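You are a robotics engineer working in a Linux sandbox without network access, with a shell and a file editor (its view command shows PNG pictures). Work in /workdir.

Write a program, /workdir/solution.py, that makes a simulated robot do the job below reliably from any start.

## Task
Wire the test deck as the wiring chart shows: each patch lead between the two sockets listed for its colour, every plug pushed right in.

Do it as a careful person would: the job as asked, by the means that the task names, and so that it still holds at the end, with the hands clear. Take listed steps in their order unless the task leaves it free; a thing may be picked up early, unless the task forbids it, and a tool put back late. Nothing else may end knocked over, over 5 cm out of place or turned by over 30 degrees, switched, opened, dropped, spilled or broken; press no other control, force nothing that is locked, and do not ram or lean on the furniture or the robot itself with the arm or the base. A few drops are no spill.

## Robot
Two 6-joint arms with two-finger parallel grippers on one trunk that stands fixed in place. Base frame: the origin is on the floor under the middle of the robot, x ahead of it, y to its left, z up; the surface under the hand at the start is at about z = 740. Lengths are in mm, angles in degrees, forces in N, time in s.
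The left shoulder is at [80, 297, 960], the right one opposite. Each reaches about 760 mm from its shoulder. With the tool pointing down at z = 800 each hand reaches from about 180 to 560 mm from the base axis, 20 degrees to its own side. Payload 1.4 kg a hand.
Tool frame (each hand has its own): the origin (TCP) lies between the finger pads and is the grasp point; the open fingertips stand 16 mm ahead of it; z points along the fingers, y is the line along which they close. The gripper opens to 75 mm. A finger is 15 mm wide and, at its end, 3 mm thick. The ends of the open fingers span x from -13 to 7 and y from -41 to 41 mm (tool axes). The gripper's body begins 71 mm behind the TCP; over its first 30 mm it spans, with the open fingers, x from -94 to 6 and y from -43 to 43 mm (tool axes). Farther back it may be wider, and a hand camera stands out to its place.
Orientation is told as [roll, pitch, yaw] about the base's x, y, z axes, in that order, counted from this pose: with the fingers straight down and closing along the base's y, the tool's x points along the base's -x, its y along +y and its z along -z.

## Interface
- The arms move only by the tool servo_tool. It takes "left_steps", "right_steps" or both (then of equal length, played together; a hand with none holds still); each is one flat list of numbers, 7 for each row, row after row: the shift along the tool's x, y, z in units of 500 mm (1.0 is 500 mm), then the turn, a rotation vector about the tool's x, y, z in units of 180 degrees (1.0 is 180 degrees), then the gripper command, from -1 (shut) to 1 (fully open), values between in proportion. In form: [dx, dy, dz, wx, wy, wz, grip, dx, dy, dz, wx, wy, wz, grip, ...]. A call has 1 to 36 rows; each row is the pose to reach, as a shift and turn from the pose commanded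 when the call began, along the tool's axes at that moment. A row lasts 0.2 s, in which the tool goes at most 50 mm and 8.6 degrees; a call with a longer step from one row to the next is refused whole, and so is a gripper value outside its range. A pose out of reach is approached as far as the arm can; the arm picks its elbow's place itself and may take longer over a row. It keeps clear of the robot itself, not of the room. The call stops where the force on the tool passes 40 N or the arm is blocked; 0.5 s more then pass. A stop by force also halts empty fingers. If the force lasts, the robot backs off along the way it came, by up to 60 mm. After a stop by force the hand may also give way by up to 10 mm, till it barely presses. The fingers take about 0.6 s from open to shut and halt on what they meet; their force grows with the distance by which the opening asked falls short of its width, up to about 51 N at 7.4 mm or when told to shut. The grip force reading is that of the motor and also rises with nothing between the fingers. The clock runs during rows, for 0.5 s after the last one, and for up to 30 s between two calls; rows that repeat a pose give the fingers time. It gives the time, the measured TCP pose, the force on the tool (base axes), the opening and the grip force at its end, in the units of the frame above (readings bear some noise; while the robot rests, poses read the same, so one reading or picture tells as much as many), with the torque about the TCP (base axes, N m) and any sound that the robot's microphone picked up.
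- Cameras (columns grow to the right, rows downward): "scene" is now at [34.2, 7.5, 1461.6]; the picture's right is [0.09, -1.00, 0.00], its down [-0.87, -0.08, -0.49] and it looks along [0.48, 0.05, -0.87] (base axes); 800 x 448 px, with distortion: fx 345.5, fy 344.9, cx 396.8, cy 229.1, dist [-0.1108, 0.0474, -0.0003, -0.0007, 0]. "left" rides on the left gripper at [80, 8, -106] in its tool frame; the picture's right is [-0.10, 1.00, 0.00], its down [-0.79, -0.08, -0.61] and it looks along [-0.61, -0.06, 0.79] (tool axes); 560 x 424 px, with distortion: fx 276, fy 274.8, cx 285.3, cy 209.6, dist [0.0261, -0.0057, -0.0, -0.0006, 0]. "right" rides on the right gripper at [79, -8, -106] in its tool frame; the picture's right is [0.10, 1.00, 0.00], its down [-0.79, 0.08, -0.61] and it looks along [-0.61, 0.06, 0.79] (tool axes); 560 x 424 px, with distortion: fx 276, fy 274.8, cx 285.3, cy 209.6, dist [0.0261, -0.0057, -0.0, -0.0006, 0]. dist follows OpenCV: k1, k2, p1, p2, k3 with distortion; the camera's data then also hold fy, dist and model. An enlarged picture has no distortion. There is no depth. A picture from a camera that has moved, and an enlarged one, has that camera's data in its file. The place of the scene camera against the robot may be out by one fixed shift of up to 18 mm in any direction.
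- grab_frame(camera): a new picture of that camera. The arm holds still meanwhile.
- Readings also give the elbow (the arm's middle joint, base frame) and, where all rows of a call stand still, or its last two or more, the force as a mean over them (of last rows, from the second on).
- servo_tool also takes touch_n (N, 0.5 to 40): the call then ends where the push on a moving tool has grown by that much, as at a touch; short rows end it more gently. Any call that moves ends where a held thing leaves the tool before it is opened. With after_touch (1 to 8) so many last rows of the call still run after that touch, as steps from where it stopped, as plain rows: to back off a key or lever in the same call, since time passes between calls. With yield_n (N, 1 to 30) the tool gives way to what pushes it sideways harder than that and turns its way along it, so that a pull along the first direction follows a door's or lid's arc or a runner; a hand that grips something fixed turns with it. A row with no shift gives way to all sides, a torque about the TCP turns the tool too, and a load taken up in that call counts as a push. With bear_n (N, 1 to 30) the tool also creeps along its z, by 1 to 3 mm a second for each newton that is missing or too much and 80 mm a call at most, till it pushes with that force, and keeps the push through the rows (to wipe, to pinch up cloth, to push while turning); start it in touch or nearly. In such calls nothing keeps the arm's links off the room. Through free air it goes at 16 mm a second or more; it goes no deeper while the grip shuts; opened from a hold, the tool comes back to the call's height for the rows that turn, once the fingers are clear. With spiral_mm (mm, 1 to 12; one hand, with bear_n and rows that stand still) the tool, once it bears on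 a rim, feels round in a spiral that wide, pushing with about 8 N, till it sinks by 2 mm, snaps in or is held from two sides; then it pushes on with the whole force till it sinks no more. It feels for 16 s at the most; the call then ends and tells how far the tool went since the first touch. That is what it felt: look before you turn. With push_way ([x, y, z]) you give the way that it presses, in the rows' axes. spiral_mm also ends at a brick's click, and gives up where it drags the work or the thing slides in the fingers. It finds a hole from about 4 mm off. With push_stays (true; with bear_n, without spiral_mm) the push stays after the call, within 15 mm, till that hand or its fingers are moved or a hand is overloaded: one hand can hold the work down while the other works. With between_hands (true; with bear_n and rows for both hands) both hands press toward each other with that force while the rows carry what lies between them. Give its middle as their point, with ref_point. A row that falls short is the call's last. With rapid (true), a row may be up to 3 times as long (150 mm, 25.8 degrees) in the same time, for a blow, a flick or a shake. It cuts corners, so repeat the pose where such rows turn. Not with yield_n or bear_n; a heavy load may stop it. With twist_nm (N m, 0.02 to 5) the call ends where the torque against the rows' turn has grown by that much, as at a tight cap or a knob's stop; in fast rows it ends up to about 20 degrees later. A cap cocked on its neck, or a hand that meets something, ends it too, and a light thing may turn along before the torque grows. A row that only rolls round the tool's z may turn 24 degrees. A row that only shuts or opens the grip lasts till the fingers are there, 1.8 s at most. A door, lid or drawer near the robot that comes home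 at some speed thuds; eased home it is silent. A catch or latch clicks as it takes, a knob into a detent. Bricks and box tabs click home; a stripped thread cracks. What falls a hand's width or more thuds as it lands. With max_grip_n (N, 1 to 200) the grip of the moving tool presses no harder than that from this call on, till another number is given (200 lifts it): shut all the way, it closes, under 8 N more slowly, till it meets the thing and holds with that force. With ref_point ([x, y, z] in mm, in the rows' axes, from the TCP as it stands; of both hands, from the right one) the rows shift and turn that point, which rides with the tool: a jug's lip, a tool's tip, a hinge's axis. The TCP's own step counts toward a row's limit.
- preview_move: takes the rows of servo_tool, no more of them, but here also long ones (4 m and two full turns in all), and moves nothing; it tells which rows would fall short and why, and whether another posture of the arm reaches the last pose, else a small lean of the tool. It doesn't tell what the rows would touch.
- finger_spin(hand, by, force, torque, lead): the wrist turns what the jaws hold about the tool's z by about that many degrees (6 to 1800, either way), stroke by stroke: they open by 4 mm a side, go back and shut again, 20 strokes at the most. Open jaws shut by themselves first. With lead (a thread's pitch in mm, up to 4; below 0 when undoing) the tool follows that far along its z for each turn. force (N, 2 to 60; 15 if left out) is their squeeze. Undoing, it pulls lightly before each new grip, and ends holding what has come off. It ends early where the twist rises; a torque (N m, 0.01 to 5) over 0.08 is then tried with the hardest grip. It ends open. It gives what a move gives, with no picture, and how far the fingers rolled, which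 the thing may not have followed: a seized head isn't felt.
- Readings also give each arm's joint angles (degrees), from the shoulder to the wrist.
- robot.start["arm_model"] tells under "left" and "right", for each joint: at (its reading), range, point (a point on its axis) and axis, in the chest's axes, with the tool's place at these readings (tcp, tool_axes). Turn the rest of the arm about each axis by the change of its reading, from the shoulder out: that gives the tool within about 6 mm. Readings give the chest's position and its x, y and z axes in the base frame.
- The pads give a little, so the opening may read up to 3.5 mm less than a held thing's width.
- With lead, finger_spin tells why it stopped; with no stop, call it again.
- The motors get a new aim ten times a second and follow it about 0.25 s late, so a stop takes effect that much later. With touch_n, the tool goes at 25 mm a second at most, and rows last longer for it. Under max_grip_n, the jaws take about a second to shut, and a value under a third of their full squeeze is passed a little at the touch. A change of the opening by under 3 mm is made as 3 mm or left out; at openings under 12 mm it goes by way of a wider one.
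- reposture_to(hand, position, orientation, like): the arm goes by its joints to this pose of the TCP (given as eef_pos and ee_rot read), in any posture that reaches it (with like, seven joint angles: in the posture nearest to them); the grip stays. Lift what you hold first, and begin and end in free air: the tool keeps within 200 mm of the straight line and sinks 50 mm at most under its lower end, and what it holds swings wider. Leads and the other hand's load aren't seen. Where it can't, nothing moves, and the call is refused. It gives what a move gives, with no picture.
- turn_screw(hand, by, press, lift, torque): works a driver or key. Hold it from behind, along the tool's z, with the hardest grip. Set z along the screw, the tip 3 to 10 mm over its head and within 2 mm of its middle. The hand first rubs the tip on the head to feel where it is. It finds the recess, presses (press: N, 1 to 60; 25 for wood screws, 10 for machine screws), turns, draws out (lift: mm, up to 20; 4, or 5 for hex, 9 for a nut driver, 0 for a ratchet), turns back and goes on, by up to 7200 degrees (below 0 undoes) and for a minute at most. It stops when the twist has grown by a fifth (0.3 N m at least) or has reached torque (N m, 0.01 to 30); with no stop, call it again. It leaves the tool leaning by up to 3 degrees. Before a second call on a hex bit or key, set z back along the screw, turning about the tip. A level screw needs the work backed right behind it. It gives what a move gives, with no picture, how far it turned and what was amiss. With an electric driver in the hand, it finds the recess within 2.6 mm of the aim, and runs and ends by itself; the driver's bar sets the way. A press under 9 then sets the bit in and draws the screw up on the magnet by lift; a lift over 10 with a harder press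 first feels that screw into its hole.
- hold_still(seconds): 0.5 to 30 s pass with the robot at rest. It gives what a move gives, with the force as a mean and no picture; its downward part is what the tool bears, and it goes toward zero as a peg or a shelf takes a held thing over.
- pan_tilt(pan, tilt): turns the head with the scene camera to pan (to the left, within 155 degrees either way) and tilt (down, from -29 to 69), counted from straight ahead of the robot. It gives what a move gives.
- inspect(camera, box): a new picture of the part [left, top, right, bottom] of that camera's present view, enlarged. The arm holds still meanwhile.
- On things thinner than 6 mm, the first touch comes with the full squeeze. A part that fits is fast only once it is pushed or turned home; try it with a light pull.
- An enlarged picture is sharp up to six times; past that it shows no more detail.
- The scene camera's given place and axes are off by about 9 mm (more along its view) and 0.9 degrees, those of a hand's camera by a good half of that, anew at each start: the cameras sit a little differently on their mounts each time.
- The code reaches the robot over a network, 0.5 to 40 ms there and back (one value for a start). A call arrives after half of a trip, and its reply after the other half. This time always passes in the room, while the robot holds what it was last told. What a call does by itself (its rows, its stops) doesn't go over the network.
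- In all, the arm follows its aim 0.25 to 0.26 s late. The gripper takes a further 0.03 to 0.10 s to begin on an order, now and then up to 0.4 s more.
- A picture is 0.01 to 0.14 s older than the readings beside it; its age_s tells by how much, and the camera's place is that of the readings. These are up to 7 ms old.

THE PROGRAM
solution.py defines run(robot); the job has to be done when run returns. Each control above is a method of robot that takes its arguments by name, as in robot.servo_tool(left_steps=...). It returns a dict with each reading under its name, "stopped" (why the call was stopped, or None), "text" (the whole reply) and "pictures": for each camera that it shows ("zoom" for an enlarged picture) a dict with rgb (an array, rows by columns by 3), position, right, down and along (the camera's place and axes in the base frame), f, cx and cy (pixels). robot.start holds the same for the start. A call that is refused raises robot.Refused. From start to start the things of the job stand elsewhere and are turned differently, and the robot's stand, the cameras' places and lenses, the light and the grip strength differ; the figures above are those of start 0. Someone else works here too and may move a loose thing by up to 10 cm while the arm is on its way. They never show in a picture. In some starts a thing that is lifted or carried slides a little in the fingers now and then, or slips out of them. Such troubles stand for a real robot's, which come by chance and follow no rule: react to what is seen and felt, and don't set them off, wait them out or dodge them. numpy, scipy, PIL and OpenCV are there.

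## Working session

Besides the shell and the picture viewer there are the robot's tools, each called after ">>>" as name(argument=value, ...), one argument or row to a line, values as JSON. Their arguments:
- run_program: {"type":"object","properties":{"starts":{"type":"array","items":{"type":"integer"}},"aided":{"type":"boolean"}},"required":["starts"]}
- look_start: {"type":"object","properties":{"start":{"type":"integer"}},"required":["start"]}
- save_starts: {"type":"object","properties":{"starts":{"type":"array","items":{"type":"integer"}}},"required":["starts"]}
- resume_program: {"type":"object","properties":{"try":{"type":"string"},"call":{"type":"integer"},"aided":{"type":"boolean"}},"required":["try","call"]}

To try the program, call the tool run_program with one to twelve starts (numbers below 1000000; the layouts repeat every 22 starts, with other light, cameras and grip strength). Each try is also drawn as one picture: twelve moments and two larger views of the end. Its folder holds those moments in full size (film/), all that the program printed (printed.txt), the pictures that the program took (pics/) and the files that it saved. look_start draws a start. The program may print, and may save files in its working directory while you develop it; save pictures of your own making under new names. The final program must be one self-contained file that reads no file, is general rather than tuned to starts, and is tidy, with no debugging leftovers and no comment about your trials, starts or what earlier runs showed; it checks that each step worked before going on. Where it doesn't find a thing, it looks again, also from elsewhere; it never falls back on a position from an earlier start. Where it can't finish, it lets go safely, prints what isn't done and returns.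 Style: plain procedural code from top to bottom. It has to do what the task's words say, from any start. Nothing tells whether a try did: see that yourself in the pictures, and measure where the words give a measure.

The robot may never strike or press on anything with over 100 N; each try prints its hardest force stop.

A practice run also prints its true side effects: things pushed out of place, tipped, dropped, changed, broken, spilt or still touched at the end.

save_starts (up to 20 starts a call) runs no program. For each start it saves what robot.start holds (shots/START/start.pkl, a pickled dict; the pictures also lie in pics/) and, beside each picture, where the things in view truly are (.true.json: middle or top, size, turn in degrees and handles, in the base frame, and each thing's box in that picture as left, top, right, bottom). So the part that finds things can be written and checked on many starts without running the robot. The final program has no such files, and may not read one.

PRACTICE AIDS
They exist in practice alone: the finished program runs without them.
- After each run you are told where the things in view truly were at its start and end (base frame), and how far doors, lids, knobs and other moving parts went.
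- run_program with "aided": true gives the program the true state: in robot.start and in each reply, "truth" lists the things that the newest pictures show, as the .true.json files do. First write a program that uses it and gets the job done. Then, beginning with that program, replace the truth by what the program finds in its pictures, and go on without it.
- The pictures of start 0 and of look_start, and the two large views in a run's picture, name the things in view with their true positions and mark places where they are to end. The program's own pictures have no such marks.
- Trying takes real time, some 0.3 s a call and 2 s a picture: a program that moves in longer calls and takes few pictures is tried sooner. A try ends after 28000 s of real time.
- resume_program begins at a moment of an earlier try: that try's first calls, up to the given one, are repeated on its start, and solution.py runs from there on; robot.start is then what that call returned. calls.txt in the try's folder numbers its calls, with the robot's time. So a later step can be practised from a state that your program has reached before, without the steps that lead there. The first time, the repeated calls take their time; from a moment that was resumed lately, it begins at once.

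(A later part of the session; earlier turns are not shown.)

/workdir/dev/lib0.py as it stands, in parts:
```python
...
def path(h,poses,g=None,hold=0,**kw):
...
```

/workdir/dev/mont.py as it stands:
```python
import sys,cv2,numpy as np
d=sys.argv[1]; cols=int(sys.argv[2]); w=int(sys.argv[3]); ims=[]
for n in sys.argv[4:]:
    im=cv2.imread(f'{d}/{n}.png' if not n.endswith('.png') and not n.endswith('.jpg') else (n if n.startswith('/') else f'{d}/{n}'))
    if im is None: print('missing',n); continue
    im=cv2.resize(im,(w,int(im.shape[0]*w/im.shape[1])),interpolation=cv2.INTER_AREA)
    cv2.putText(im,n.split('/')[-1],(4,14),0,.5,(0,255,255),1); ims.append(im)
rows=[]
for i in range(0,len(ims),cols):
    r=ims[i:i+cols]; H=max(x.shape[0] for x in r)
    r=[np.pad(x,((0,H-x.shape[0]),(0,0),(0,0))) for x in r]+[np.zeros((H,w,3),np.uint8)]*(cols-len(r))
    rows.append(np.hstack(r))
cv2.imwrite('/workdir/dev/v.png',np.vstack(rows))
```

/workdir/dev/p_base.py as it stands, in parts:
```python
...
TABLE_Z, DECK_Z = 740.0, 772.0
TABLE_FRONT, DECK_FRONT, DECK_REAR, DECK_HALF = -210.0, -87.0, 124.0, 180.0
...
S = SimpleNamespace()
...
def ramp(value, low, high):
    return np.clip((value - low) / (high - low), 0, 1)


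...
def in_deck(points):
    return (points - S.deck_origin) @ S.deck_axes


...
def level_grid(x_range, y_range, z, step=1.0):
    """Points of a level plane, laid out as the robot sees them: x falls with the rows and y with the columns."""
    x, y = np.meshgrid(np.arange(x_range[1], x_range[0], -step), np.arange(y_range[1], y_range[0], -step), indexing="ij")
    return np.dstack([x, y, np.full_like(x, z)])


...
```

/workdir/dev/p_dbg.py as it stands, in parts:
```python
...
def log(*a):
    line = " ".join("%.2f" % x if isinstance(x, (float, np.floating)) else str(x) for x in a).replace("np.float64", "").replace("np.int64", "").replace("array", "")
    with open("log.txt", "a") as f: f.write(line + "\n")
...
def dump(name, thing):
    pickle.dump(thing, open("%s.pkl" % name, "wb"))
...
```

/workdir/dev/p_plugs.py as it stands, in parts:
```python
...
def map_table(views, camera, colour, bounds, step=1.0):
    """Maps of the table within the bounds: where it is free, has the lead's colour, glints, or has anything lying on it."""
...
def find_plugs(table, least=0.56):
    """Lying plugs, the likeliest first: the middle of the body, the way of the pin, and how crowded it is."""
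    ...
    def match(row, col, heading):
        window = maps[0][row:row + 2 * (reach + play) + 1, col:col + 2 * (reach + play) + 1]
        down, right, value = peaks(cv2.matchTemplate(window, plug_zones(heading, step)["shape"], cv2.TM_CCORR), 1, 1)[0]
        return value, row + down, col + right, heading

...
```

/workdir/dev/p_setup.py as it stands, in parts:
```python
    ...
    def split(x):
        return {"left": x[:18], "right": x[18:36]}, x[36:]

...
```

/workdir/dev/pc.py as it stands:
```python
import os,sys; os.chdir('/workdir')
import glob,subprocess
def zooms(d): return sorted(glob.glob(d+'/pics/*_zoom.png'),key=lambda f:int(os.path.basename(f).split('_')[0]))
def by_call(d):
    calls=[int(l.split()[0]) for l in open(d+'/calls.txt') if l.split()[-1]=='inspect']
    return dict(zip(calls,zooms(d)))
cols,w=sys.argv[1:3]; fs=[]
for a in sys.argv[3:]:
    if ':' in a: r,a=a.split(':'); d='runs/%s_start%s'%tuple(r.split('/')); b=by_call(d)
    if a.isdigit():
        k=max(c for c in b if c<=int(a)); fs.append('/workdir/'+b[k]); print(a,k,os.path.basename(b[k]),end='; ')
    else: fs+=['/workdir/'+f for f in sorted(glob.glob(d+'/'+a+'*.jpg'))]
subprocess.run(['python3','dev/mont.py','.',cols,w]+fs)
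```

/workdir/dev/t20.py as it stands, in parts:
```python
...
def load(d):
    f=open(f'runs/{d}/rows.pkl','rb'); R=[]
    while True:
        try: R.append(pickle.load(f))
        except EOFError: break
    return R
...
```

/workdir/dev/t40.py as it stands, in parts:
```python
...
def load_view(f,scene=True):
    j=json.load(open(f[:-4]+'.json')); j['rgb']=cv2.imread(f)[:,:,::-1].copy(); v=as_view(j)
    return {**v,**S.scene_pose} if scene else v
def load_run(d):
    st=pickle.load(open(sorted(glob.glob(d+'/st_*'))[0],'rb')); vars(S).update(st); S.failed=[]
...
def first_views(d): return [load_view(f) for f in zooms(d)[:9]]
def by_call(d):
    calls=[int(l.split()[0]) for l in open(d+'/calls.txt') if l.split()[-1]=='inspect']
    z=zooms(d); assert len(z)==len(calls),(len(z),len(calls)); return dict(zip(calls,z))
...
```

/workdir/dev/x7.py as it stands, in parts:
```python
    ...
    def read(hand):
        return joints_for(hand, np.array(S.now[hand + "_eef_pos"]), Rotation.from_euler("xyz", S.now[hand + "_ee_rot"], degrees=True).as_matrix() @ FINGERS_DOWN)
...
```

```bash
cd /workdir && python3 - <<'E'
import glob,re,numpy as np
# all picks: how far short, with plan
for d in sorted(glob.glob('runs/03[127]*')):
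    try: L=open(d+'/log.txt').read().split('\n')
    except: continue
    plan=None
    for i,l in enumerate(L):
        if re.match(r'[a-z]+ t=',l): plan=l
        if l.startswith('   down'):
            v=np.array(l[l.find('[')+1:l.find(']')].split(),float)
            g=float(L[i+1].split()[1])
            if v[2]<-4 or not 9<g<12.5: print(d[5:],plan[:110],v,g)
E
```

```text
031_start34 yellow t=480 #303 left 0 0 False True find_plugs cost 0.03 [-146.7  -51.2] 114 [-3.4  0.6 -4.2] 10.7
031_start34 yellow t=573 #351 left -24 15 False True find_plugs cost 43.38 [-106.   128.1] 78 [ 0.   1.1 -5.4] 10.5
031_start34 white t=1091 #638 left 0 0 False True find_plugs cost 5.99 [-172.2 -111.4] 126 [-1.6 -0.3 -5.5] 10.9
031_start34 blue t=1359 #790 right -12 0 False True find_plugs cost 27.39 [-106.7  -41.9] 310 [-1.  -1.7 -4.7] 10.7
031_start34 orange t=3139 #1635 left 0 0 False True find_plugs cost 5.93 [-163.8  -37.4] 74 [-2.   2.4 -4.1] 10.5
031_start35 white t=1491 #890 left 0 0 False True find_plugs cost 24.16 [-121.8  243.8] 208 [ -3.8  -8.3 -11.6] 0.0
031_start35 orange t=2563 #1478 right 12 0 False True find_plugs cost 27.61 [ -86.3 -202.7] 274 [ 2.7 -2.4 -5.8] 10.4
031_start38 purple t=151 #110 right 12 15 False True find_plugs cost 14.26 [-138.7   88.8] 298 [-2.  -2.5 -5. ] 10.4
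031_start38 red t=772 #407 left -12 -15 False True find_plugs cost 28.11 [-141.9  108.8] 198 [-2.1 -0.5 -4.7] 10.4
031_start40 white t=1019 #586 left 12 0 False True find_plugs cost 35.79 [-118.  -233.2] 150 [-2.9 -1.1 -5. ] 10.9
031_start40 blue t=1904 #1064 right -12 15 False True find_plugs cost 16.84 [-113.7 -289.2] 334 [ 0.5 -1.1 -4.2] 10.9
031_start41 yellow t=940 #541 left 0 0 False True find_plugs cost 5.67 [-142.2 -133.9] 140 [-1.1 -0.9 -4.7] 10.7
031_start41 yellow t=1034 #590 left 12 0 False True find_plugs cost 6.82 [-125.4  130. ] 150 [-0.2  1.3 -0.4] 8.9
031_start41 white t=1697 #992 left 0 0 False True find_plugs cost 0.29 [-162.  -107.8] 86 [-2.7  1.7 -4.3] 10.7
031_start42 purple t=217 #143 left 12 0 False True find_plugs cost 9.04 [-132.8  -77. ] 146 [-2.7 -1.3 -4.2] 10.7
031_start42 purple t=364 #232 left 12 15 False True find_plugs cost 31.34 [-113.    -7.7] 152 [-0.6 -1.2 -5.8] 10.7
031_start42 purple t=443 #279 left 0 15 False True find_plugs cost 15.74 [-110.9  -12.7] 56 [-0.2  1.1 -5. ] 10.4
031_start42 purple t=508 #318 left -12 0 False True find_plugs cost 26.47 [-106.8  -14.6] 48 [-1.8  2.7 -4.9] 10.7
031_start42 yellow t=823 #502 left 0 15 False True find_plugs cost 21.96 [-109.1    2.4] 56 [-1.5  2.2 -5.1] 10.7
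031_start42 yellow t=1184 #701 left 12 0 False True find_plugs cost 7.52 [-121.9   46.2] 198 [ 0.4  0.6 -7.9] 10.1
031_start42 green t=1549 #892 right 0 0 False True find_plugs cost 5.80 [-111.2 -281.7] 226 [-2.4 -4.1 -6.5] 10.4
031_start42 green t=1618 #935 right 0 0 False True find_plugs cost 8.75 [-142.4 -273.2] 266 [ -0.9  -2.5 -11.1] 10.4
031_start42 black t=2854 #1645 left 12 0 False True find_plugs cost 2.88 [119.8 287.2] 204 [-3.7 -1.3 -4.2] 10.4
031_start42 orange t=3246 #1847 right 12 0 False True find_plugs cost 62.58 [-132.5 -207.1] 282 [ -0.4   1.3 -10.1] 0.0
031_start42 orange t=3482 #1944 right -12 0 False True find_plugs cost 2.89 [-120.1 -171.8] 294 [ 1.3 -3.9 -6.7] 2.9
031_start43 purple t=447 #261 right 0 -15 False True find_plugs cost 6.02 [-115.5  -11.5] 278 [-3.9 -3.1 -4.8] 10.4
032_start44 yellow t=361 #253 left 6 15 False True find_plugs cost 11.62 [-115.8 -112.5] 104 [-1.8  1.  -5.2] 10.6
032_start44 white t=960 #620 left 12 0 False True find_plugs cost 29.89 [-115.5 -266.5] 146 [-0.3 -1.3 -5.7] 10.6
032_start44 orange t=1676 #1056 left 0 15 False True find_plugs cost 6.53 [-117.7 -109.5] 104 [-3.3  0.4 -6. ] 10.6
032_start45 yellow t=563 #361 right 6 0 False True find_plugs cost 8.18 [-104.8 -219.2] 244 [-2.3 -2.6 -8.2] 10.5
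032_start45 white t=688 #439 left 0 15 False True find_plugs cost 6.02 [-120.8  -24.3] 86 [-3.4  3.4 -5.4] 10.2
032_start46 red t=226 #145 left 6 15a-25 False True find_plugs cost 46.70 [-107.9  165. ] 122 [ 0.8 -0.8 -4.6] 10.8
032_start46 green t=590 #375 right 0 0 False True find_plugs cost 0.86 [ -64. -277.] 292 [-1.  -2.  -4.9] 10.7
032_start46 white t=876 #576 left 0 -15 False False find_cords cost 46.56 [-173.5   24.5] 96 [-2.8  0.4 -5.1] 0.0
032_start46 purple t=1118 #768 right 0 0 True False find_plugs cost 82.11 [-104.9   67. ] 180 [ -0.9  -0.7 -14.1] 10.3
032_start46 blue t=1287 #872 right 0 15a-25 False True find_plugs cost 24.52 [-168.9  -74. ] 294 [-2.  -0.3 -5.8] 10.7
032_start46 orange t=1754 #1161 left 0 0 False True find_plugs cost 0.43 [-150.9  -73. ] 96 [-0.8  0.5 -4.2] 10.7
032_start47 yellow t=364 #248 right 0 0 False True find_plugs cost 7.52 [-138.8 -249.8] 206 [  0.4   2.3 -11.3] 0.0
032_start47 white t=946 #615 left 12 0 False True find_plugs cost 29.87 [-137.7 -222.8] 162 [-1.7 -1.5 -5.6] 10.5
032_start47 orange t=1614 #1019 left 0 0 False True find_plugs cost 0.03 [-139.5  -89.8] 98 [-3.5  1.8 -4.1] 10.8
032_start47 orange t=1872 #1156 left 0 0 False True find_plugs cost 0.00 [-144.6 -100.8] 58 [-0.8  1.3 -4.3] 10.8
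032_start49 red t=328 #225 left 0 0 False False find_cords cost 40.67 [-119.8  192. ] 48 [ 3.2  5.4 -4.3] 1.6
032_start49 black t=2298 #1289 left -12 15 False True find_plugs cost 9.21 [-109.2  215.2] 294 [ 0.4 -1.3 -4.5] 10.5
032_start50 green t=658 #444 right 12 -15a25 False True find_plugs cost 28.04 [ 183.4 -352.5] 172 [-2.3 -1.7 -4.4] 10.4
032_start50 blue t=1258 #788 right 0 0 False True find_plugs cost 2.19 [-178.7   49.2] 284 [-2.3 -1.3 -4.1] 10.8
032_start51 purple t=112 #96 right 0 0 False True find_plugs cost 1.74 [-156.3   87.8] 290 [-1.5 -1.7 -6.8] 11.0
032_start51 white t=983 #617 right 0 -15 False True find_plugs cost 6.63 [-123.3   -2.9] 230 [ 0.9  0.1 -6.7] 10.9
032_start51 blue t=1291 #798 right 0 0 False True find_plugs cost 0.01 [-156.8  110.8] 294 [-2.1 -2.9 -7.5] 10.9
032_start52 white t=614 #382 left 0 0 False True find_plugs cost 0.03 [-95.  259.7] 192 [-1.7 -0.8 -9.9] 0.3
032_start59 purple t=987 #624 right 0 15a-25 False True find_plugs cost 24.43 [-173.2   -6.3] 284 [-2.5 -1.4 -5.4] 10.6
032_start59 purple t=1580 #913 left -12 -15 True False find_plugs cost 82.93 [-167.1   52.6] 16 [-0.2 -1.5 -4.5] 10.7
032_start64 purple t=257 #170 left 12 15 False True find_plugs cost 22.54 [-119.   -49.6] 142 [-0.6 -1.4 -5.6] 10.8
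032_start64 blue t=1800 #1012 right -18 -15a25 True False find_plugs cost 87.37 [ -49.4 -201.8] 226 [-1.5 -0.2 -4.2] 10.3
037_start53 orange t=1727 #1035 right 12 0a-25 False True find_plugs cost 24.58 [ -85.5 -205.5] 282 [-4.8 -4.8 -6.8] 10.1
037_start54 purple t=69 #74 left 12 15a-25 False True find_plugs cost 29.34 [196.9 323.1] 168 [-4.7  4.6 -5.4] 0.0
037_start54 black t=329 #242 left 6 0 False True find_plugs cost 1.10 [105.6 279.6] 176 [-2.6  0.6 -4.1] 10.4
037_start54 orange t=1694 #1065 left 0 15a-25 False True find_plugs cost 21.91 [-114.9  146.2] 116 [ 0.1  0.7 -4.1] 10.6
037_start55 white t=852 #524 left 12 0 False True find_plugs cost 26.94 [ -87.7 -243.5] 160 [-5.5 -2.2 -6.9] 10.2
037_start55 white t=1060 #638 left 0 0 False True find_plugs cost 2.58 [-165.2  -88.7] 76 [-2.2 -0.6 -5.7] 10.2
037_start55 green t=1467 #884 left 12 0 False True find_plugs cost 3.24 [-129.2  -87.1] 102 [-1.9 -0.2 -4.1] 10.5
037_start55 yellow t=1698 #1012 left 0 0 False True find_plugs cost 4.61 [-171.4  -79.8] 86 [-2.3  0.3 -5.2] 10.5
037_start55 yellow t=1791 #1063 left 6 15 False True find_plugs cost 7.30 [-120.5   54. ] 114 [ 0.7  0.6 -4.1] 10.5
037_start55 orange t=1950 #1159 left 0 0 False True find_plugs cost 0.10 [-150.5  -70.5] 94 [-1.3 -0.6 -5. ] 10.5
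037_start56 purple t=68 #74 left 12 15 False True find_plugs cost 18.69 [182.7 321.9] 166 [-5.7  2.4 -4.4] 10.4
037_start56 purple t=227 #175 left 12 0 False True find_plugs cost 7.52 [-120.9   48.9] 204 [-0.6 -1.5 -6.8] 10.8
037_start56 white t=900 #593 right 0 0 False False find_plugs cost 61.63 [-129.4 -353. ] 290 [  0.9  -0.8 -10.6] 10.4
037_start56 blue t=1266 #816 right 0 -15 False True find_plugs cost 6.00 [-114.5  -66.2] 298 [-1.7 -2.4 -4.2] 10.4
037_start56 green t=1573 #1004 right 12 0 False True find_plugs cost 14.60 [-100.3 -197.4] 252 [ 3.5 -2.7 -6.8] 10.6
037_start56 orange t=1722 #1096 left 0 0 False True find_plugs cost 0.22 [-145.8  -19.8] 86 [-1.4  1.8 -8. ] 10.4
037_start57 orange t=2200 #1235 left 0 15a-25 False True find_plugs cost 46.43 [-109.4  -59.9] 110 [-0.1  0.1 -5.6] 10.4
037_start60 purple t=113 #95 right 12 15 False True find_plugs cost 19.47 [-166.1   60.7] 278 [-2.1 -0.8 -5.6] 10.4
037_start60 purple t=172 #123 right 0 15 False True find_plugs cost 9.60 [-168.8  -54.2] 256 [-0.8 -1.6 -4.4] 10.7
037_start60 black t=440 #285 left 0 0 False True find_plugs cost 12.94 [-74.6 231.4] 182 [ 0.9 -0.2 -8.1] 9.6
037_start60 black t=461 #304 left -6 0 False True find_plugs cost 37.89 [-74.5 233.4] 178 [ -2.1  -0.9 -11.4] 0.0
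037_start60 black t=482 #322 left 6 0 False True find_plugs cost 59.07 [-76.6 231.4] 184 [-0.3 -0.7  0.1] 15.4
037_start60 red t=707 #465 left -6 0 False True find_plugs cost 15.81 [-137.9  142.3] 196 [  1.3  -0.4 -10.9] 0.0
037_start60 red t=729 #483 left -12 -15 False True find_plugs cost 49.79 [-139.   137.3] 200 [  0.8   0.3 -12.7] 0.0
037_start60 red t=751 #501 left -6 0 False True find_plugs cost 72.93 [-140.   134.4] 200 [ 0.7 -0.6 -9.8] 0.0
037_start60 white t=946 #620 left -6 0 False True find_plugs cost 15.76 [-144.    68.4] 184 [-4.5 -2.6 -8.3] 10.1
037_start60 blue t=1084 #704 right -12 15a-25 False True find_plugs cost 30.07 [-178.1   60.9] 278 [-1.4  1.  -6.9] 10.4
037_start60 green t=1357 #868 right 0 15 False True find_plugs cost 9.90 [-123.  -195.9] 214 [ -3.3  -1.6 -10.1] 10.4
037_start60 orange t=1703 #1084 right 12 0a-25 False True find_plugs cost 32.31 [ -81.1 -205.6] 296 [-1.6 -0.3 -7.1] 15.4
037_start61 black t=270 #199 left 12 -15a25 False True find_plugs cost 34.78 [212.6 231.1] 184 [-1.7 -2.5 -2.8] 0.0
037_start61 green t=954 #624 right 12 0 False True find_plugs cost 4.40 [ 164.  -401.2] 162 [-4.   2.  -6.7] 10.1
037_start61 orange t=1637 #1023 left -6 -15 False True find_plugs cost 31.75 [-194.6  -86.6] 138 [-3.1 -1.7 -6.6] 10.1
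037_start63 purple t=69 #74 left 12 15a-25 False True find_plugs cost 31.53 [133.6 333.6] 162 [-2.7  4.4 -4.1] 0.0
037_start63 black t=564 #393 left 0 -15 False True find_plugs cost 39.01 [-127.7 -266.4] 220 [ 2.1 -2.2 -7.5] 10.6
037_start63 black t=756 #483 left 0 0 False True find_plugs cost 4.31 [-120.1  215.7] 138 [-6.7  6.2 -7. ] 10.4
037_start63 white t=900 #568 left -6 0a-25 False True find_plugs cost 33.68 [-105.3 -136.3] 46 [-0.2  1.7 -4.6] 10.6
037_start68 black t=752 #467 right 6 0 True False find_cords cost 56.79 [ 164.4 -445.8] 0 [-1.2 -0.6 -0.8] 0.0
037_start68 black t=798 #509 right 6 0 True False find_cords cost 57.33 [ 182.4 -445.8] 0 [ 0.  -0.5  2. ] 0.0
037_start68 black t=845 #551 right 12 0 True False find_cords cost 59.68 [ 207.4 -446.7] 0 [-1.1  1.3 -0.5] 0.0
037_start68 black t=895 #594 right 0 0 True False find_cords cost 62.82 [ -90.6 -453.8] 0 [-0.2 -0.8  0.3] 0.0
037_start68 black t=941 #636 right 0 0 True False find_cords cost 55.72 [ 133.4 -444.9] 0 [-3.4 -0.7 -1.9] 0.0
037_start68 black t=988 #678 right 0 0 True False find_cords cost 58.47 [ 113.4 -447. ] 0 [0.2 0.  0.2] 0.0
037_start68 black t=1037 #721 right 0 0 True False find_cords cost 55.64 [  86.4 -446.1] 0 [-0.7  0.6  1.5] 0.0
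037_start68 black t=1084 #763 right 0 0 True False find_cords cost 63.19 [ -48.6 -452.6] 0 [-0.  -0.5 -0.5] 0.0
037_start68 white t=1147 #809 left 0 -15a25 False True find_plugs cost 24.68 [-154.3  -41.6] 64 [-0.7 -0.3 -6.2] 10.4
037_start68 blue t=1456 #990 right 12 15 False True find_plugs cost 15.10 [-166.2  -82.7] 282 [-0.4  0.3 -5.1] 10.6
037_start69 white t=625 #407 left 0 -15 False True find_plugs cost 39.58 [-140. -246.] 174 [-0.7 -2.9 -7. ] 10.4
037_start69 orange t=1630 #985 left 0 0 False True find_plugs cost 1.46 [-136.  197.] 142 [ 0.  -0.1 -0.3] 0.0
037_start69 orange t=1651 #1003 left 12 0 False True find_plugs cost 8.62 [-125.  149.] 148 [ 1.2  0.5 -0.5] 4.4
037_start72 white t=516 #338 left 0 0 False True find_plugs cost 17.68 [-152.6  -34.5] 36 [-0.4  2.3 -4.2] 11.1
```

```bash
cd /workdir && grep -A26 "#620 " runs/037_start60/log.txt | tail -16 | cut -c1-150; ls runs/037_start60 | grep -E "(seat|stage|stuck).*white"; python3 dev/pc.py 2 800 037/60:stage_06 seat_066 seat_067 o_06; grep -i "white" runs/037_start60/*.txt | grep -v "^runs/037_start60/log\|trace" | head; ls runs/037_start60/*.txt
```

```text
   own #658 [ 0.   0.1 -1.   0.   0. ] 0.34
   aim [-0.2  1.8  5. ] 40 -40.21
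   in [-0.5 -0.  -3.7] [1.9, -1.8, 0.2]
   push 14 [ -1.1  -1.2 -10.7] [0.2, -1.8, 12.2] None
   push 23 [ -1.1  -1.6 -13.6] [-2.2, 1.5, 19.3] None
   stage #666 785.00 2
   push 10 [  0.5  -1.3 -16.3] [-4.3, 3.1, 9.2] snap
   push 2 [  0.7  -1.1 -15.9] [-4.2, 3.3, 4.4] None
   open [-1.6, 0.4, 3.1]
   seat #670 783.00 1
   likeness 68* 63* 16* 72* 99 99 70* 96 60* 36* 66* 99 99 99 99 99
   place blue {'gre': 0, 'yel': 0, 'ora': 0}
   plugs blue 0.96 338,264 w152 c0.00 | 0.94 364,309 w152 c0.02 | 0.25 391,233 w330 c0.00
blue t=1044 #683 left 0 0 False False find_plugs cost 40.18 [-30.  338.7] 152
   plugs blue 0.97 361,308 w150 c0.00 | 0.96 335,264 w150 c0.00 | 0.22 398,226 w328 c0.00
   plugs blue 0.97 336,264 w152 c0.01 | 0.73 361,309 w152 c0.00 | 0.22 382,239 w332 c0.00
seat_0614_white.jpg
seat_0670_white.jpg
stage_0666_white.jpg
runs/037_start60/calls.txt
runs/037_start60/log.txt
runs/037_start60/printed.txt
runs/037_start60/trace.txt
```

View /workdir/dev/v.png

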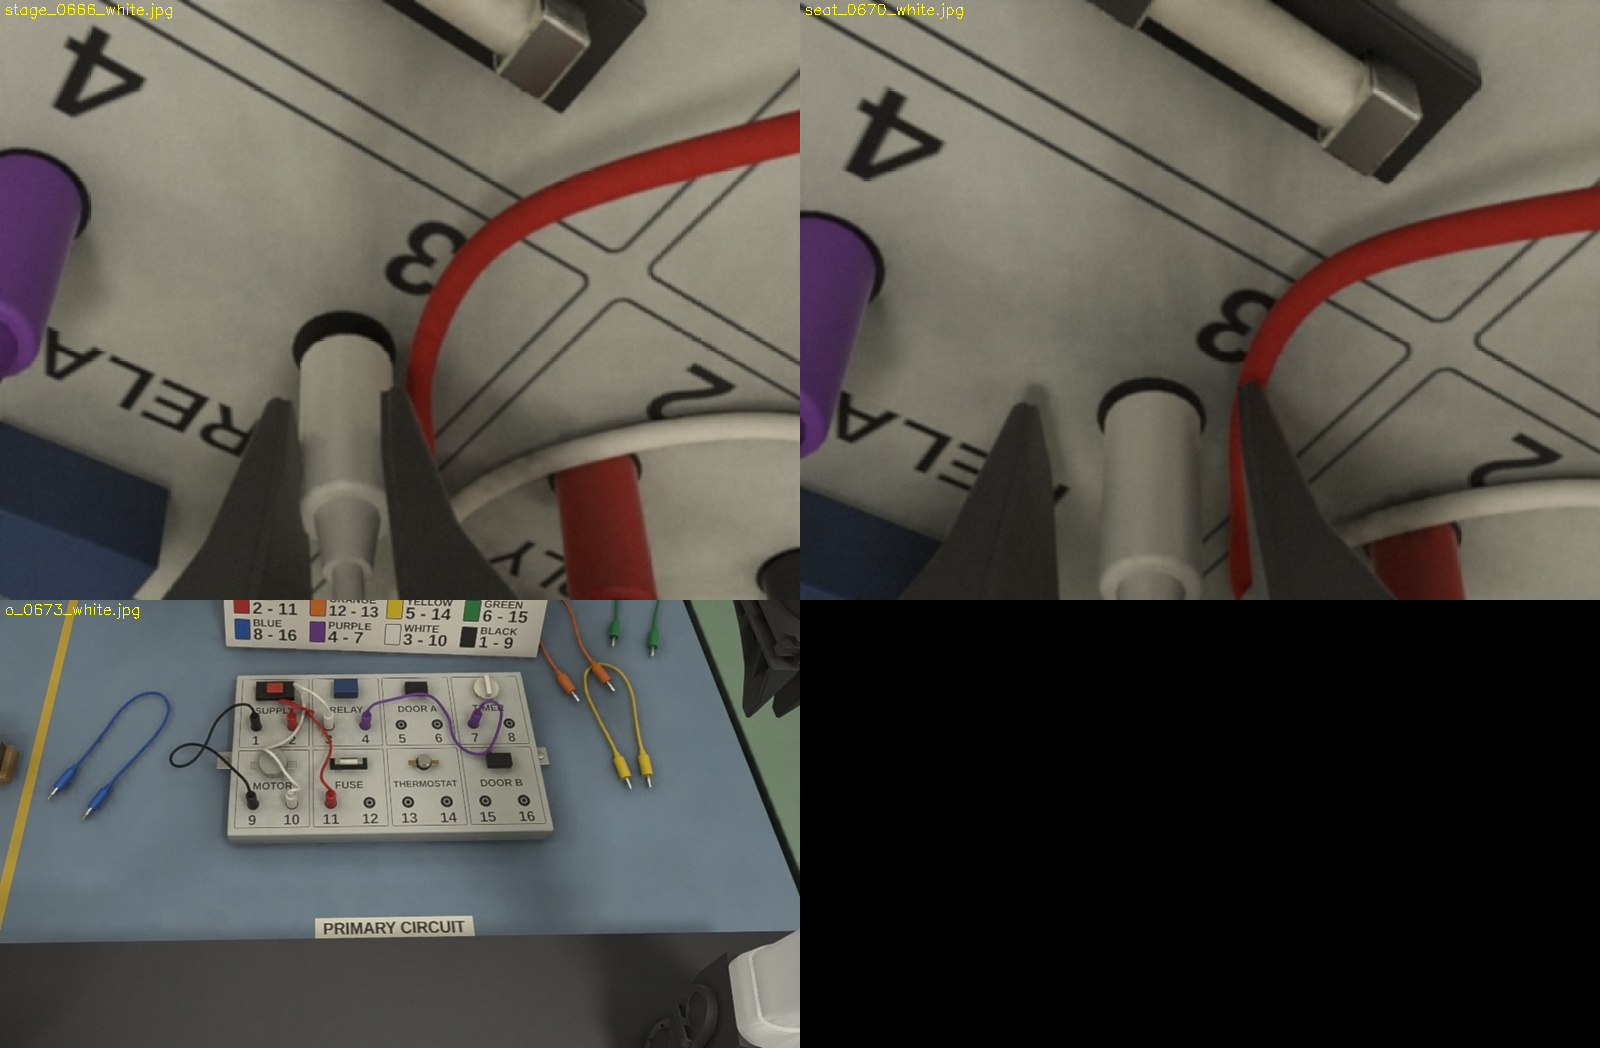

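```bash
cd /workdir && grep -A30 "#133 " runs/037_start55/log.txt | sed -n 10,26p | cut -c1-150; grep -A14 "#524 " runs/037_start55/log.txt | cut -c1-150; cat dev/p_held.py; python3 dev/pc.py 3 560 037/55:180 own_0181 own_017 side_053 pin_054 528
```

```text
   side #163 [-2.   7.2 12. ] 0.43 [-1.  -2.  -0.5] 0.51
   socket 31 [-1.7 -0.6  1.7] [-0.4 -0.1 -0.3]
   own #168 [0.  1.1 1.  0.  0. ] 0.41
   aim [-1.2 -0.2  6.8] 40 -38.54
   in [-0.4 -0.2  1. ] [1.3, -1.2, 3.5]
   feel [0.2 0.6 0.8] [-2.3, 2.0, 1.9]
   feel [-1.2  1.7  0.8] [-3.0, 1.4, 0.0]
   push 14 [-2.3 -0.4 -1.5] [-0.4, -0.1, 12.6] None
   stuck #177 797.00 1
   push 2 [-2.8 -0.5  0. ] [-3.0, 1.8, 3.5] None
   socket 25 [ 0.8 -0.8  3.1] [-0.3  0.1  0.1]
   own #181 [ 0.  -0.4 -1.   0.  -6. ] 0.37
SETBACK purple #185 something is in the left hand's way
   plugs purple 
purple t=292 #197 UNPLUG
   socket 27 [ 0.2 -1.1  1. ] [ 0.1  0.  -0.1]
   regrip [  0.8   1.  -14.8] 10.50
white t=852 #524 left 12 0 False True find_plugs cost 26.94 [ -87.7 -243.5] 160
   plugs white 0.87 298,-199 w160 c0.01 | 0.78 316,-147 w160 c0.00 | 0.17 342,-211 w348 c0.12
   plugs white 0.68 319,-146 w160 c0.06 | 0.33 301,-197 w344 c0.00 | 0.17 358,-159 w342 c0.08
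   down [-5.5 -2.2 -6.9]
   grip 10.20 55.00
   side #541 [ 2.  -5.9 24. ] 0.36 [ 0.2 -2.  -0.5] 0.53
   pin 0.00 [-0.5 -0.3 -0.8]
   side #551 [ 0.3 -6.  24. ] 0.35 [-0.2 -2.2  0. ] 0.53
   pin 0.00 [-0.1 -0.1 -0.7]
   side #561 [ 0.2 -6.4 25. ] 0.37 [ 0.2 -2.2 -0.5] 0.53
   pin 0.00 [-0.6  0.5 -0.8]
   side #571 [ 0.3 -6.  24. ] 0.36 [-0. -2.  0.] 0.54
SETBACK white #572 its plug couldn't be turned upright
   plugs white 0.89 305,141 w66 c0.21 | 0.81 273,-146 w246 c0.00 | 0.26 336,279 w82 c0.03
white t=975 #587 right 0 0 False False find_plugs cost 40.00 [-125.6 -250.1] 246


# ---------------------------------------------------------------- the plug in the hand

# A held plug is told by five measures: how far it lies from the PIVOT across itself, along the tool's y and along
# itself, and by its slant (toward the camera) and skew to the fingers.
PIVOT = np.array([-3, 0, 10.5])
FINGER_EDGES = [([6.5, -14], [6.5, 12]), ([4.5, 16], [-3, 16]), ([-6.5, 14], [-22, -2])]


def fit_edges(view, outline, start, searches):
    """The measures for which an outline best follows the view's edges, and how well it does.

    outline(measures, nudge) gives points for many measures at once; each search gives every measure's step and span.
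    """
    smooth = cv2.GaussianBlur(np.sqrt(view["rgb"].astype(np.float32) + 4), (0, 0), 1.5)
    down, right = np.gradient(smooth, axis=(0, 1))
    across = np.array([abs(np.cos(angle) * right + np.sin(angle) * down).max(2) for angle in np.arange(8) * np.pi / 8], np.float32)
    edges = np.array([cv2.GaussianBlur(edge, (0, 0), 1.5) for edge in np.sqrt(np.clip(across - 0.7 * np.roll(across, 4, 0), 0, 0.4))])

    def strengths(trials):
        pixels = project(view, outline(trials, 0))
        right, down = np.moveaxis(project(view, outline(trials, 0.05)) - pixels, -1, 0)
        directions = np.round(np.arctan2(right, -down) * 8 / np.pi).astype(int) % 8
        return map_coordinates(edges, [directions, pixels[..., 1], pixels[..., 0]], order=1).mean(1)

    for steps, spans in searches:
        trials = start + np.array(list(product(*[np.arange(-span, span + 1e-6, step) for step, span in zip(steps, spans)])))
        strength = np.concatenate([strengths(trials[first:first + 1000]) for first in range(0, len(trials), 1000)])
        start = trials[strength.argmax()]
    S.dots = getattr(S, "dots", [])[-1:] + [project(view, outline(start[None], 0))[0]]  #DBG
    return start, strength.max()


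def plug_axes(plugs):
    """The middles of held plugs' front faces and the ways of their pins, in the tool's frame."""
    across, aside, along, slant, skew = np.transpose(plugs)
    sin, cos, skew = np.sin(np.radians(slant)), np.cos(np.radians(slant)), np.radians(skew)
    fronts = np.stack([across * cos + (BODY_END + along) * sin, aside, (BODY_END + along) * cos - across * sin], -1)
    return PIVOT + fronts, np.stack([sin * np.cos(skew), np.sin(skew), cos * np.cos(skew)], -1)


def fit_plug(view, plug, searches):
    def outline(plugs, nudge):
        fronts, ways = plug_axes(plugs)
        sight = (fronts - view["at"]) / length(fronts - view["at"])[:, None]
        aside = np.cross(ways, sight)
        aside /= length(aside)[:, None]
        points = ([[along + nudge, side * BODY_RADIUS, 0, 0] for along in np.linspace(-9, -1, 6) for side in (-1, 1)]
                  + [[along + nudge, side * PIN_RADIUS, 0, 0] for along in np.linspace(3, 13, 8) for side in (-1, 1)]
                  + [[0, BODY_RADIUS * np.sin(a), BODY_RADIUS * np.cos(a), 0] for a in np.linspace(-1.1, 1.1, 12) + nudge]
                  + [[PIN_LENGTH - 1.8, 1.8 * np.sin(a), 0, 1.8 * np.cos(a)] for a in np.linspace(-1, 1, 7) + nudge])
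        return fronts[:, None] + np.array(points) @ np.stack([ways, aside, np.cross(ways, aside), np.cross(sight, aside)], 1)

    return fit_edges(view, outline, plug, searches)


def fit_side(view):
    """From a side view: the held plug, how well it fits, and by how much the camera truly lies off its reckoned place."""
    def outline(moves, nudge):
        x, z = np.vstack([np.linspace(a, b, 9) + nudge * np.subtract(b, a) / 10 for a, b in FINGER_EDGES]).T
        points = np.column_stack([x, np.full_like(x, 7.5 * np.sign(view["at"][1])), z]) - PIVOT
        turned = Rotation.from_euler("y", moves[:, 2:], degrees=True).as_matrix() @ points.T
        return PIVOT + turned.transpose(0, 2, 1) + moves[:, None, :2] @ [[1, 0, 0], [0, 0, 1]]

    (x, z, angle), fit = fit_edges(view, outline, np.zeros(3), [((0.6, 0.6, 2.5), (13.2, 13.2, 5)), ((0.2, 0.2, 0.5), (0.8, 0.8, 2.5))])
    back = turn("y", -angle)
    view = {**view, "at": PIVOT + back @ (view["at"] - PIVOT - [x, 0, z]), "axes": back @ view["axes"]}
    plug, quality = fit_plug(view, np.array([1.4, 0, 6, 55, 0]), [((0.7, 1, 0.7, 4, 1), (8.4, 0, 12.6, 72, 0)), ((0.2, 1, 0.2, 1, 1), (1, 0, 1, 5, 0))])
    S.fit = x, z, angle, fit  #DBG
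    return plug, min(fit, quality), -np.array([x, 0, z])


def see_from_side(holder):
    """Looks at the held plug with the other hand's camera; gives what fit_side gives."""
    helper, (position, axes) = OTHER[holder], pose(holder)
    other, own = pose(helper)
    x, y, z = (own.T @ (position + axes @ (PIVOT + [11, 0, 7]) - other) - S.mount[helper]["at"]) @ S.mount[helper]["axes"]
    view = look(helper, [int(n) for n in np.tile([285, 210], 2) + 276 / z * np.array([x - 53, y - 40, x + 53, y + 40])])
    view = {**view, "at": axes.T @ (view["at"] - position), "axes": axes.T @ view["axes"]}
    plug, quality, shift = fit_side(view)
    fit_log("side", view, 2, plug[[0, 2, 3]], quality, np.array(S.fit[:3]), S.fit[3])  #DBG
    if quality < 0.3:
        raise Setback("the plug in the hand couldn't be made out")
    return plug, shift


def fingers_view(hand):
    """A close picture of what the hand holds, with its camera's pose in the tool's frame."""
    return placed(tool_view(hand, [200, 92, 380, 227]), np.zeros(3), np.eye(3), S.errors[hand][12:])


def see_from_behind(hand, plug):
    """The held plug, refined by the hand's own camera. This sees no depth, so a small change is taken as square to its sight."""
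    view = fingers_view(hand)
    seen, quality = fit_plug(view, plug, [((1, 0.3, 0.4, 1, 2), (0, 1.8, 6, 0, 6)), ((1, 0.1, 0.1, 1, 1), (0, 0.4, 0.5, 0, 2))])
    fit_log("own", view, 1, seen - plug, quality)  #DBG
    sight = np.radians(27 + plug[3])
    seen[[0, 2]] += np.clip(seen[2] - plug[2], -3, 3) * np.cos(sight) * np.array([np.sin(sight), -np.cos(sight)])
    return seen if quality > 0.3 else plug
180 180 211_zoom.png; 528 528 580_zoom.png; 
```

View /workdir/dev/v.png

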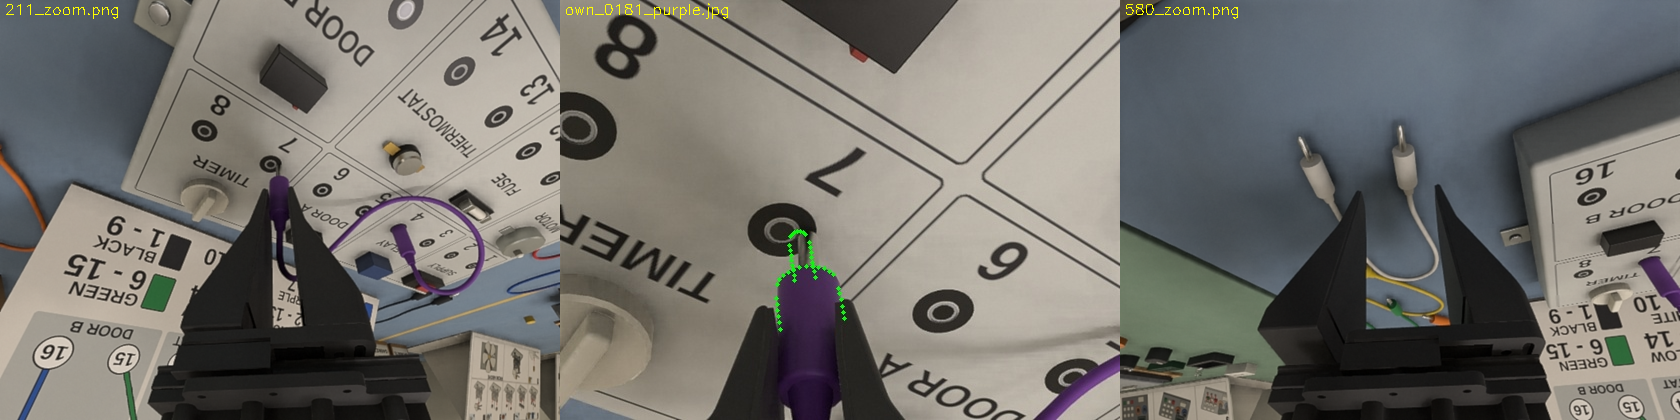

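```bash
cd /workdir && python3 dev/pc.py 2 700 037/55:side_0541 pin_54 541; grep -h "   side #" runs/03[27]*/log.txt | python3 -c "
import sys,re,numpy as np
q=[];
for l in sys.stdin:
    m=re.search(r'\[(.*?)\] ([\d.]+) \[',l); v=np.array(m[1].split(),float); q.append([*v,float(m[2])])
q=np.array(q); print(len(q),np.percentile(q[:,3],(0,1,2,5,10,50)))
print(q[q[:,3]<0.40])"
```

```text
541 541 594_zoom.png; 872 [0.28   0.3671 0.39   0.42   0.43   0.47  ]
[[  9.6   -4.7   80.     0.3 ]
 [  1.6    2.3   90.     0.39]
 [  1.8    1.4   98.     0.38]
 [  3.3    3.   100.     0.39]
 [  1.6   -4.3  106.     0.3 ]
 [ -5.4    1.6  103.     0.39]
 [  1.8    5.3   91.     0.39]
 [ -3.3   11.8   11.     0.33]
 [ -4.8   11.4   12.     0.28]
 [  4.4   -6.8   10.     0.33]
 [  2.    -3.8   82.     0.31]
 [  1.2   -0.7  100.     0.39]
 [  0.3    6.7   91.     0.38]
 [  7.8    5.3    0.     0.39]
 [  2.    -5.9   24.     0.36]
 [  0.3   -6.    24.     0.35]
 [  0.2   -6.4   25.     0.37]
 [  0.3   -6.    24.     0.36]
 [  1.8    3.    90.     0.38]
 [ 10.8   10.8   76.     0.38]]
```

View /workdir/dev/v.png

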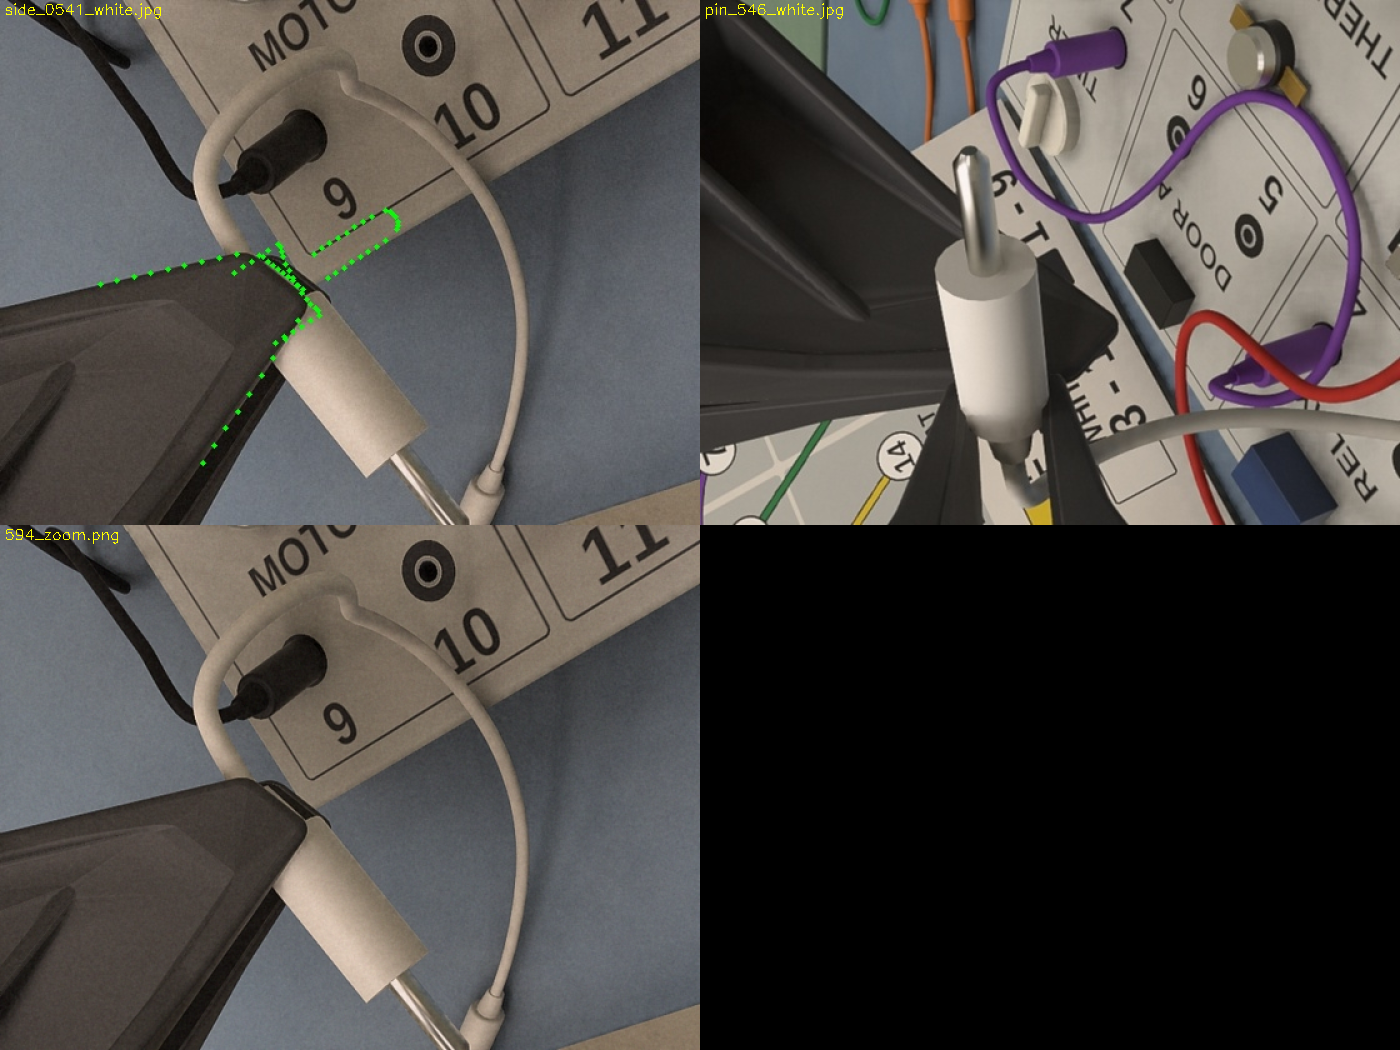

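```bash
cd /workdir && cat > dev/t43.py <<'E'
exec(open('dev/t40.py').read().split("if __name__")[0])
import re
cases=[]
for d in sorted(glob.glob('runs/03[127]*')):
    if not glob.glob(d+'/st_*') or not os.path.exists(d+'/calls.txt'): continue
    load_run(d)
    try: b=by_call(d)
    except AssertionError: continue
    st={k:getattr(S,k) for k in ('deck_origin','deck_axes','chart_corners','white')}
    vs=first_views(d)
    cases.append((d[-2:],'scene',st,[{**v} for v in vs],'scene',np.array([[400,720],[100,520]]),1.0))
    L=open(d+'/log.txt').read().split('\n')
    for i,l in enumerate(L):
        m=re.match(r'black t=\d+ #(\d+) (\w+) .*find_plugs',l)
        if m and L[i+1].startswith('   plugs black') and L[i+2].startswith('   plugs black'):
            n=int(m[1]); cs=[c for c in b if c>n][:2]
            for c,ll,step in zip(cs,L[i+1:i+3],(1.0,0.5)):
                v=load_view(b[c],False); at=np.array(re.search(r'(-?\d+),(-?\d+)',ll).groups(),float)
                cases.append((d[-2:],'hand%d'%c,st,[v],m[2],at[:,None]+[-50,50],step))
out=[]
for name,kind,st,vs,cam,bounds,step in cases:
    vars(S).update(st); grid=level_grid(*bounds,TABLE_Z+6,step); pic,seen=sample(vs,grid)
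    out.append((name,kind,st,cam,bounds,step,pic.astype(np.uint8),seen,vs[0]['at']))
pickle.dump(out,open('dev/black.pkl','wb')); print(len(out))
E
python3 dev/t43.py
cat > dev/t44.py <<'E'
exec(open('dev/t40.py').read().split("if __name__")[0])
cases=pickle.load(open('dev/black.pkl','rb'))
def make(f):
    def cs(rgb,colour,surround):
        top=rgb.max(2); strength=(top-rgb.min(2))/(top+0.04)
        return f(top/surround,strength)
    return cs
V={'old':lambda t,s:ramp(t,.7,.45)*ramp(s,.35,.2),
   'a':lambda t,s:np.maximum(ramp(t,.55,.4)*ramp(s,.35,.2),ramp(t,.95,.75)*ramp(s,.16,.09)),
   'b':lambda t,s:ramp(t+2*s,1.05,.85),
   'c':lambda t,s:ramp(t+1.5*s,.95,.75),
   'd':lambda t,s:ramp(t+s,.85,.65),
   'e':lambda t,s:ramp(t+2*s,1.15,.9)*ramp(t,.9,.75)}
for k,f in V.items():
    colour_share=make(f); sc=[];false=[];hs=[]
    for name,kind,st,cam,bounds,step,pic,seen,at in cases:
        vars(S).update(st); S.colour='black'
        sample=lambda v,g:(pic.astype(np.float32),seen)
        t=map_table([{'at':at}],cam,'black',bounds,step)
        if kind=='scene':
            x,y,_=np.moveaxis(in_deck(t.grid),-1,0); t.free&=(x>DECK_REAR+35)|(y>DECK_HALF+20)
        ps=[p.score for p in find_plugs(t,0)]+[0,0,0]
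        if kind=='scene': sc+=ps[:2]; false.append(ps[2])
        else: hs.append(ps[0])
    print(k,'scene',np.percentile(sc,(0,2,5,10,50)).round(2).tolist(),'false',np.percentile(false,(90,100)).round(2).tolist(),'hand',np.percentile(hs,(0,2,5,10,50)).round(2).tolist())
E
python3 dev/t44.py
```

```text
190
old scene [0.52, 0.55, 0.58, 0.65, 0.85] false [0.27, 0.31] hand [0.27, 0.46, 0.49, 0.61, 0.88]
a scene [0.76, 0.79, 0.83, 0.84, 0.89] false [0.24, 0.26] hand [0.46, 0.52, 0.62, 0.67, 0.87]
b scene [0.76, 0.76, 0.77, 0.8, 0.9] false [0.29, 0.32] hand [0.48, 0.54, 0.62, 0.7, 0.91]
c scene [0.73, 0.75, 0.76, 0.79, 0.89] false [0.29, 0.31] hand [0.47, 0.5, 0.61, 0.7, 0.91]
d scene [0.61, 0.71, 0.74, 0.77, 0.88] false [0.29, 0.3] hand [0.46, 0.49, 0.58, 0.69, 0.9]
e scene [0.59, 0.61, 0.63, 0.68, 0.87] false [0.31, 0.33] hand [0.48, 0.52, 0.6, 0.67, 0.92]
```

```bash
cd /workdir && grep -B1 UNPLUG runs/037*/log.txt | cut -c6-150; python3 dev/pc.py 3 600 037/55:f_120 037/56:f_116 037/57:f_100 f_116 f_120 037/71:f_097 037/68:f_012 037/53:f_103 037/60:f_108
```

```text
037_start55/log.txt-   plugs purple 
037_start55/log.txt:purple t=292 #197 UNPLUG

037_start55/log.txt-   plugs orange 0.90 300,244 w104 c0.24 | 0.17 319,199 w122 c0.11
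037_start55/log.txt:orange t=2040 #1208 UNPLUG

037_start56/log.txt-   plugs orange 
037_start56/log.txt:orange t=1842 #1164 UNPLUG

037_start57/log.txt-   plugs orange 0.92 308,-177 w260 c0.24 | 0.19 320,-117 w80 c0.05 | 0.18 322,-75 w278 c0.04
037_start57/log.txt:orange t=1684 #1007 UNPLUG

037_start57/log.txt-   plugs orange 0.68 320,-50 w92 c0.23 | 0.16 320,-72 w52 c0.18
037_start57/log.txt:orange t=2060 #1166 UNPLUG

037_start57/log.txt-   plugs orange 0.92 318,-42 w80 c0.22 | 0.12 324,-77 w348 c0.33
037_start57/log.txt:orange t=2131 #1201 UNPLUG

037_start68/log.txt-   plugs purple 
037_start68/log.txt:purple t=163 #124 UNPLUG

037_start68/log.txt-   plugs red 0.78 225,173 w194 c0.00 | 0.21 366,241 w18 c0.01 | 0.15 272,188 w204 c0.07
037_start68/log.txt:red t=418 #280 UNPLUG

037_start71/log.txt-   plugs orange 0.97 345,150 w94 c0.11 | 0.21 351,90 w96 c0.03 | 0.14 354,61 w100 c0.07
037_start71/log.txt:orange t=1558 #976 UNPLUG
```

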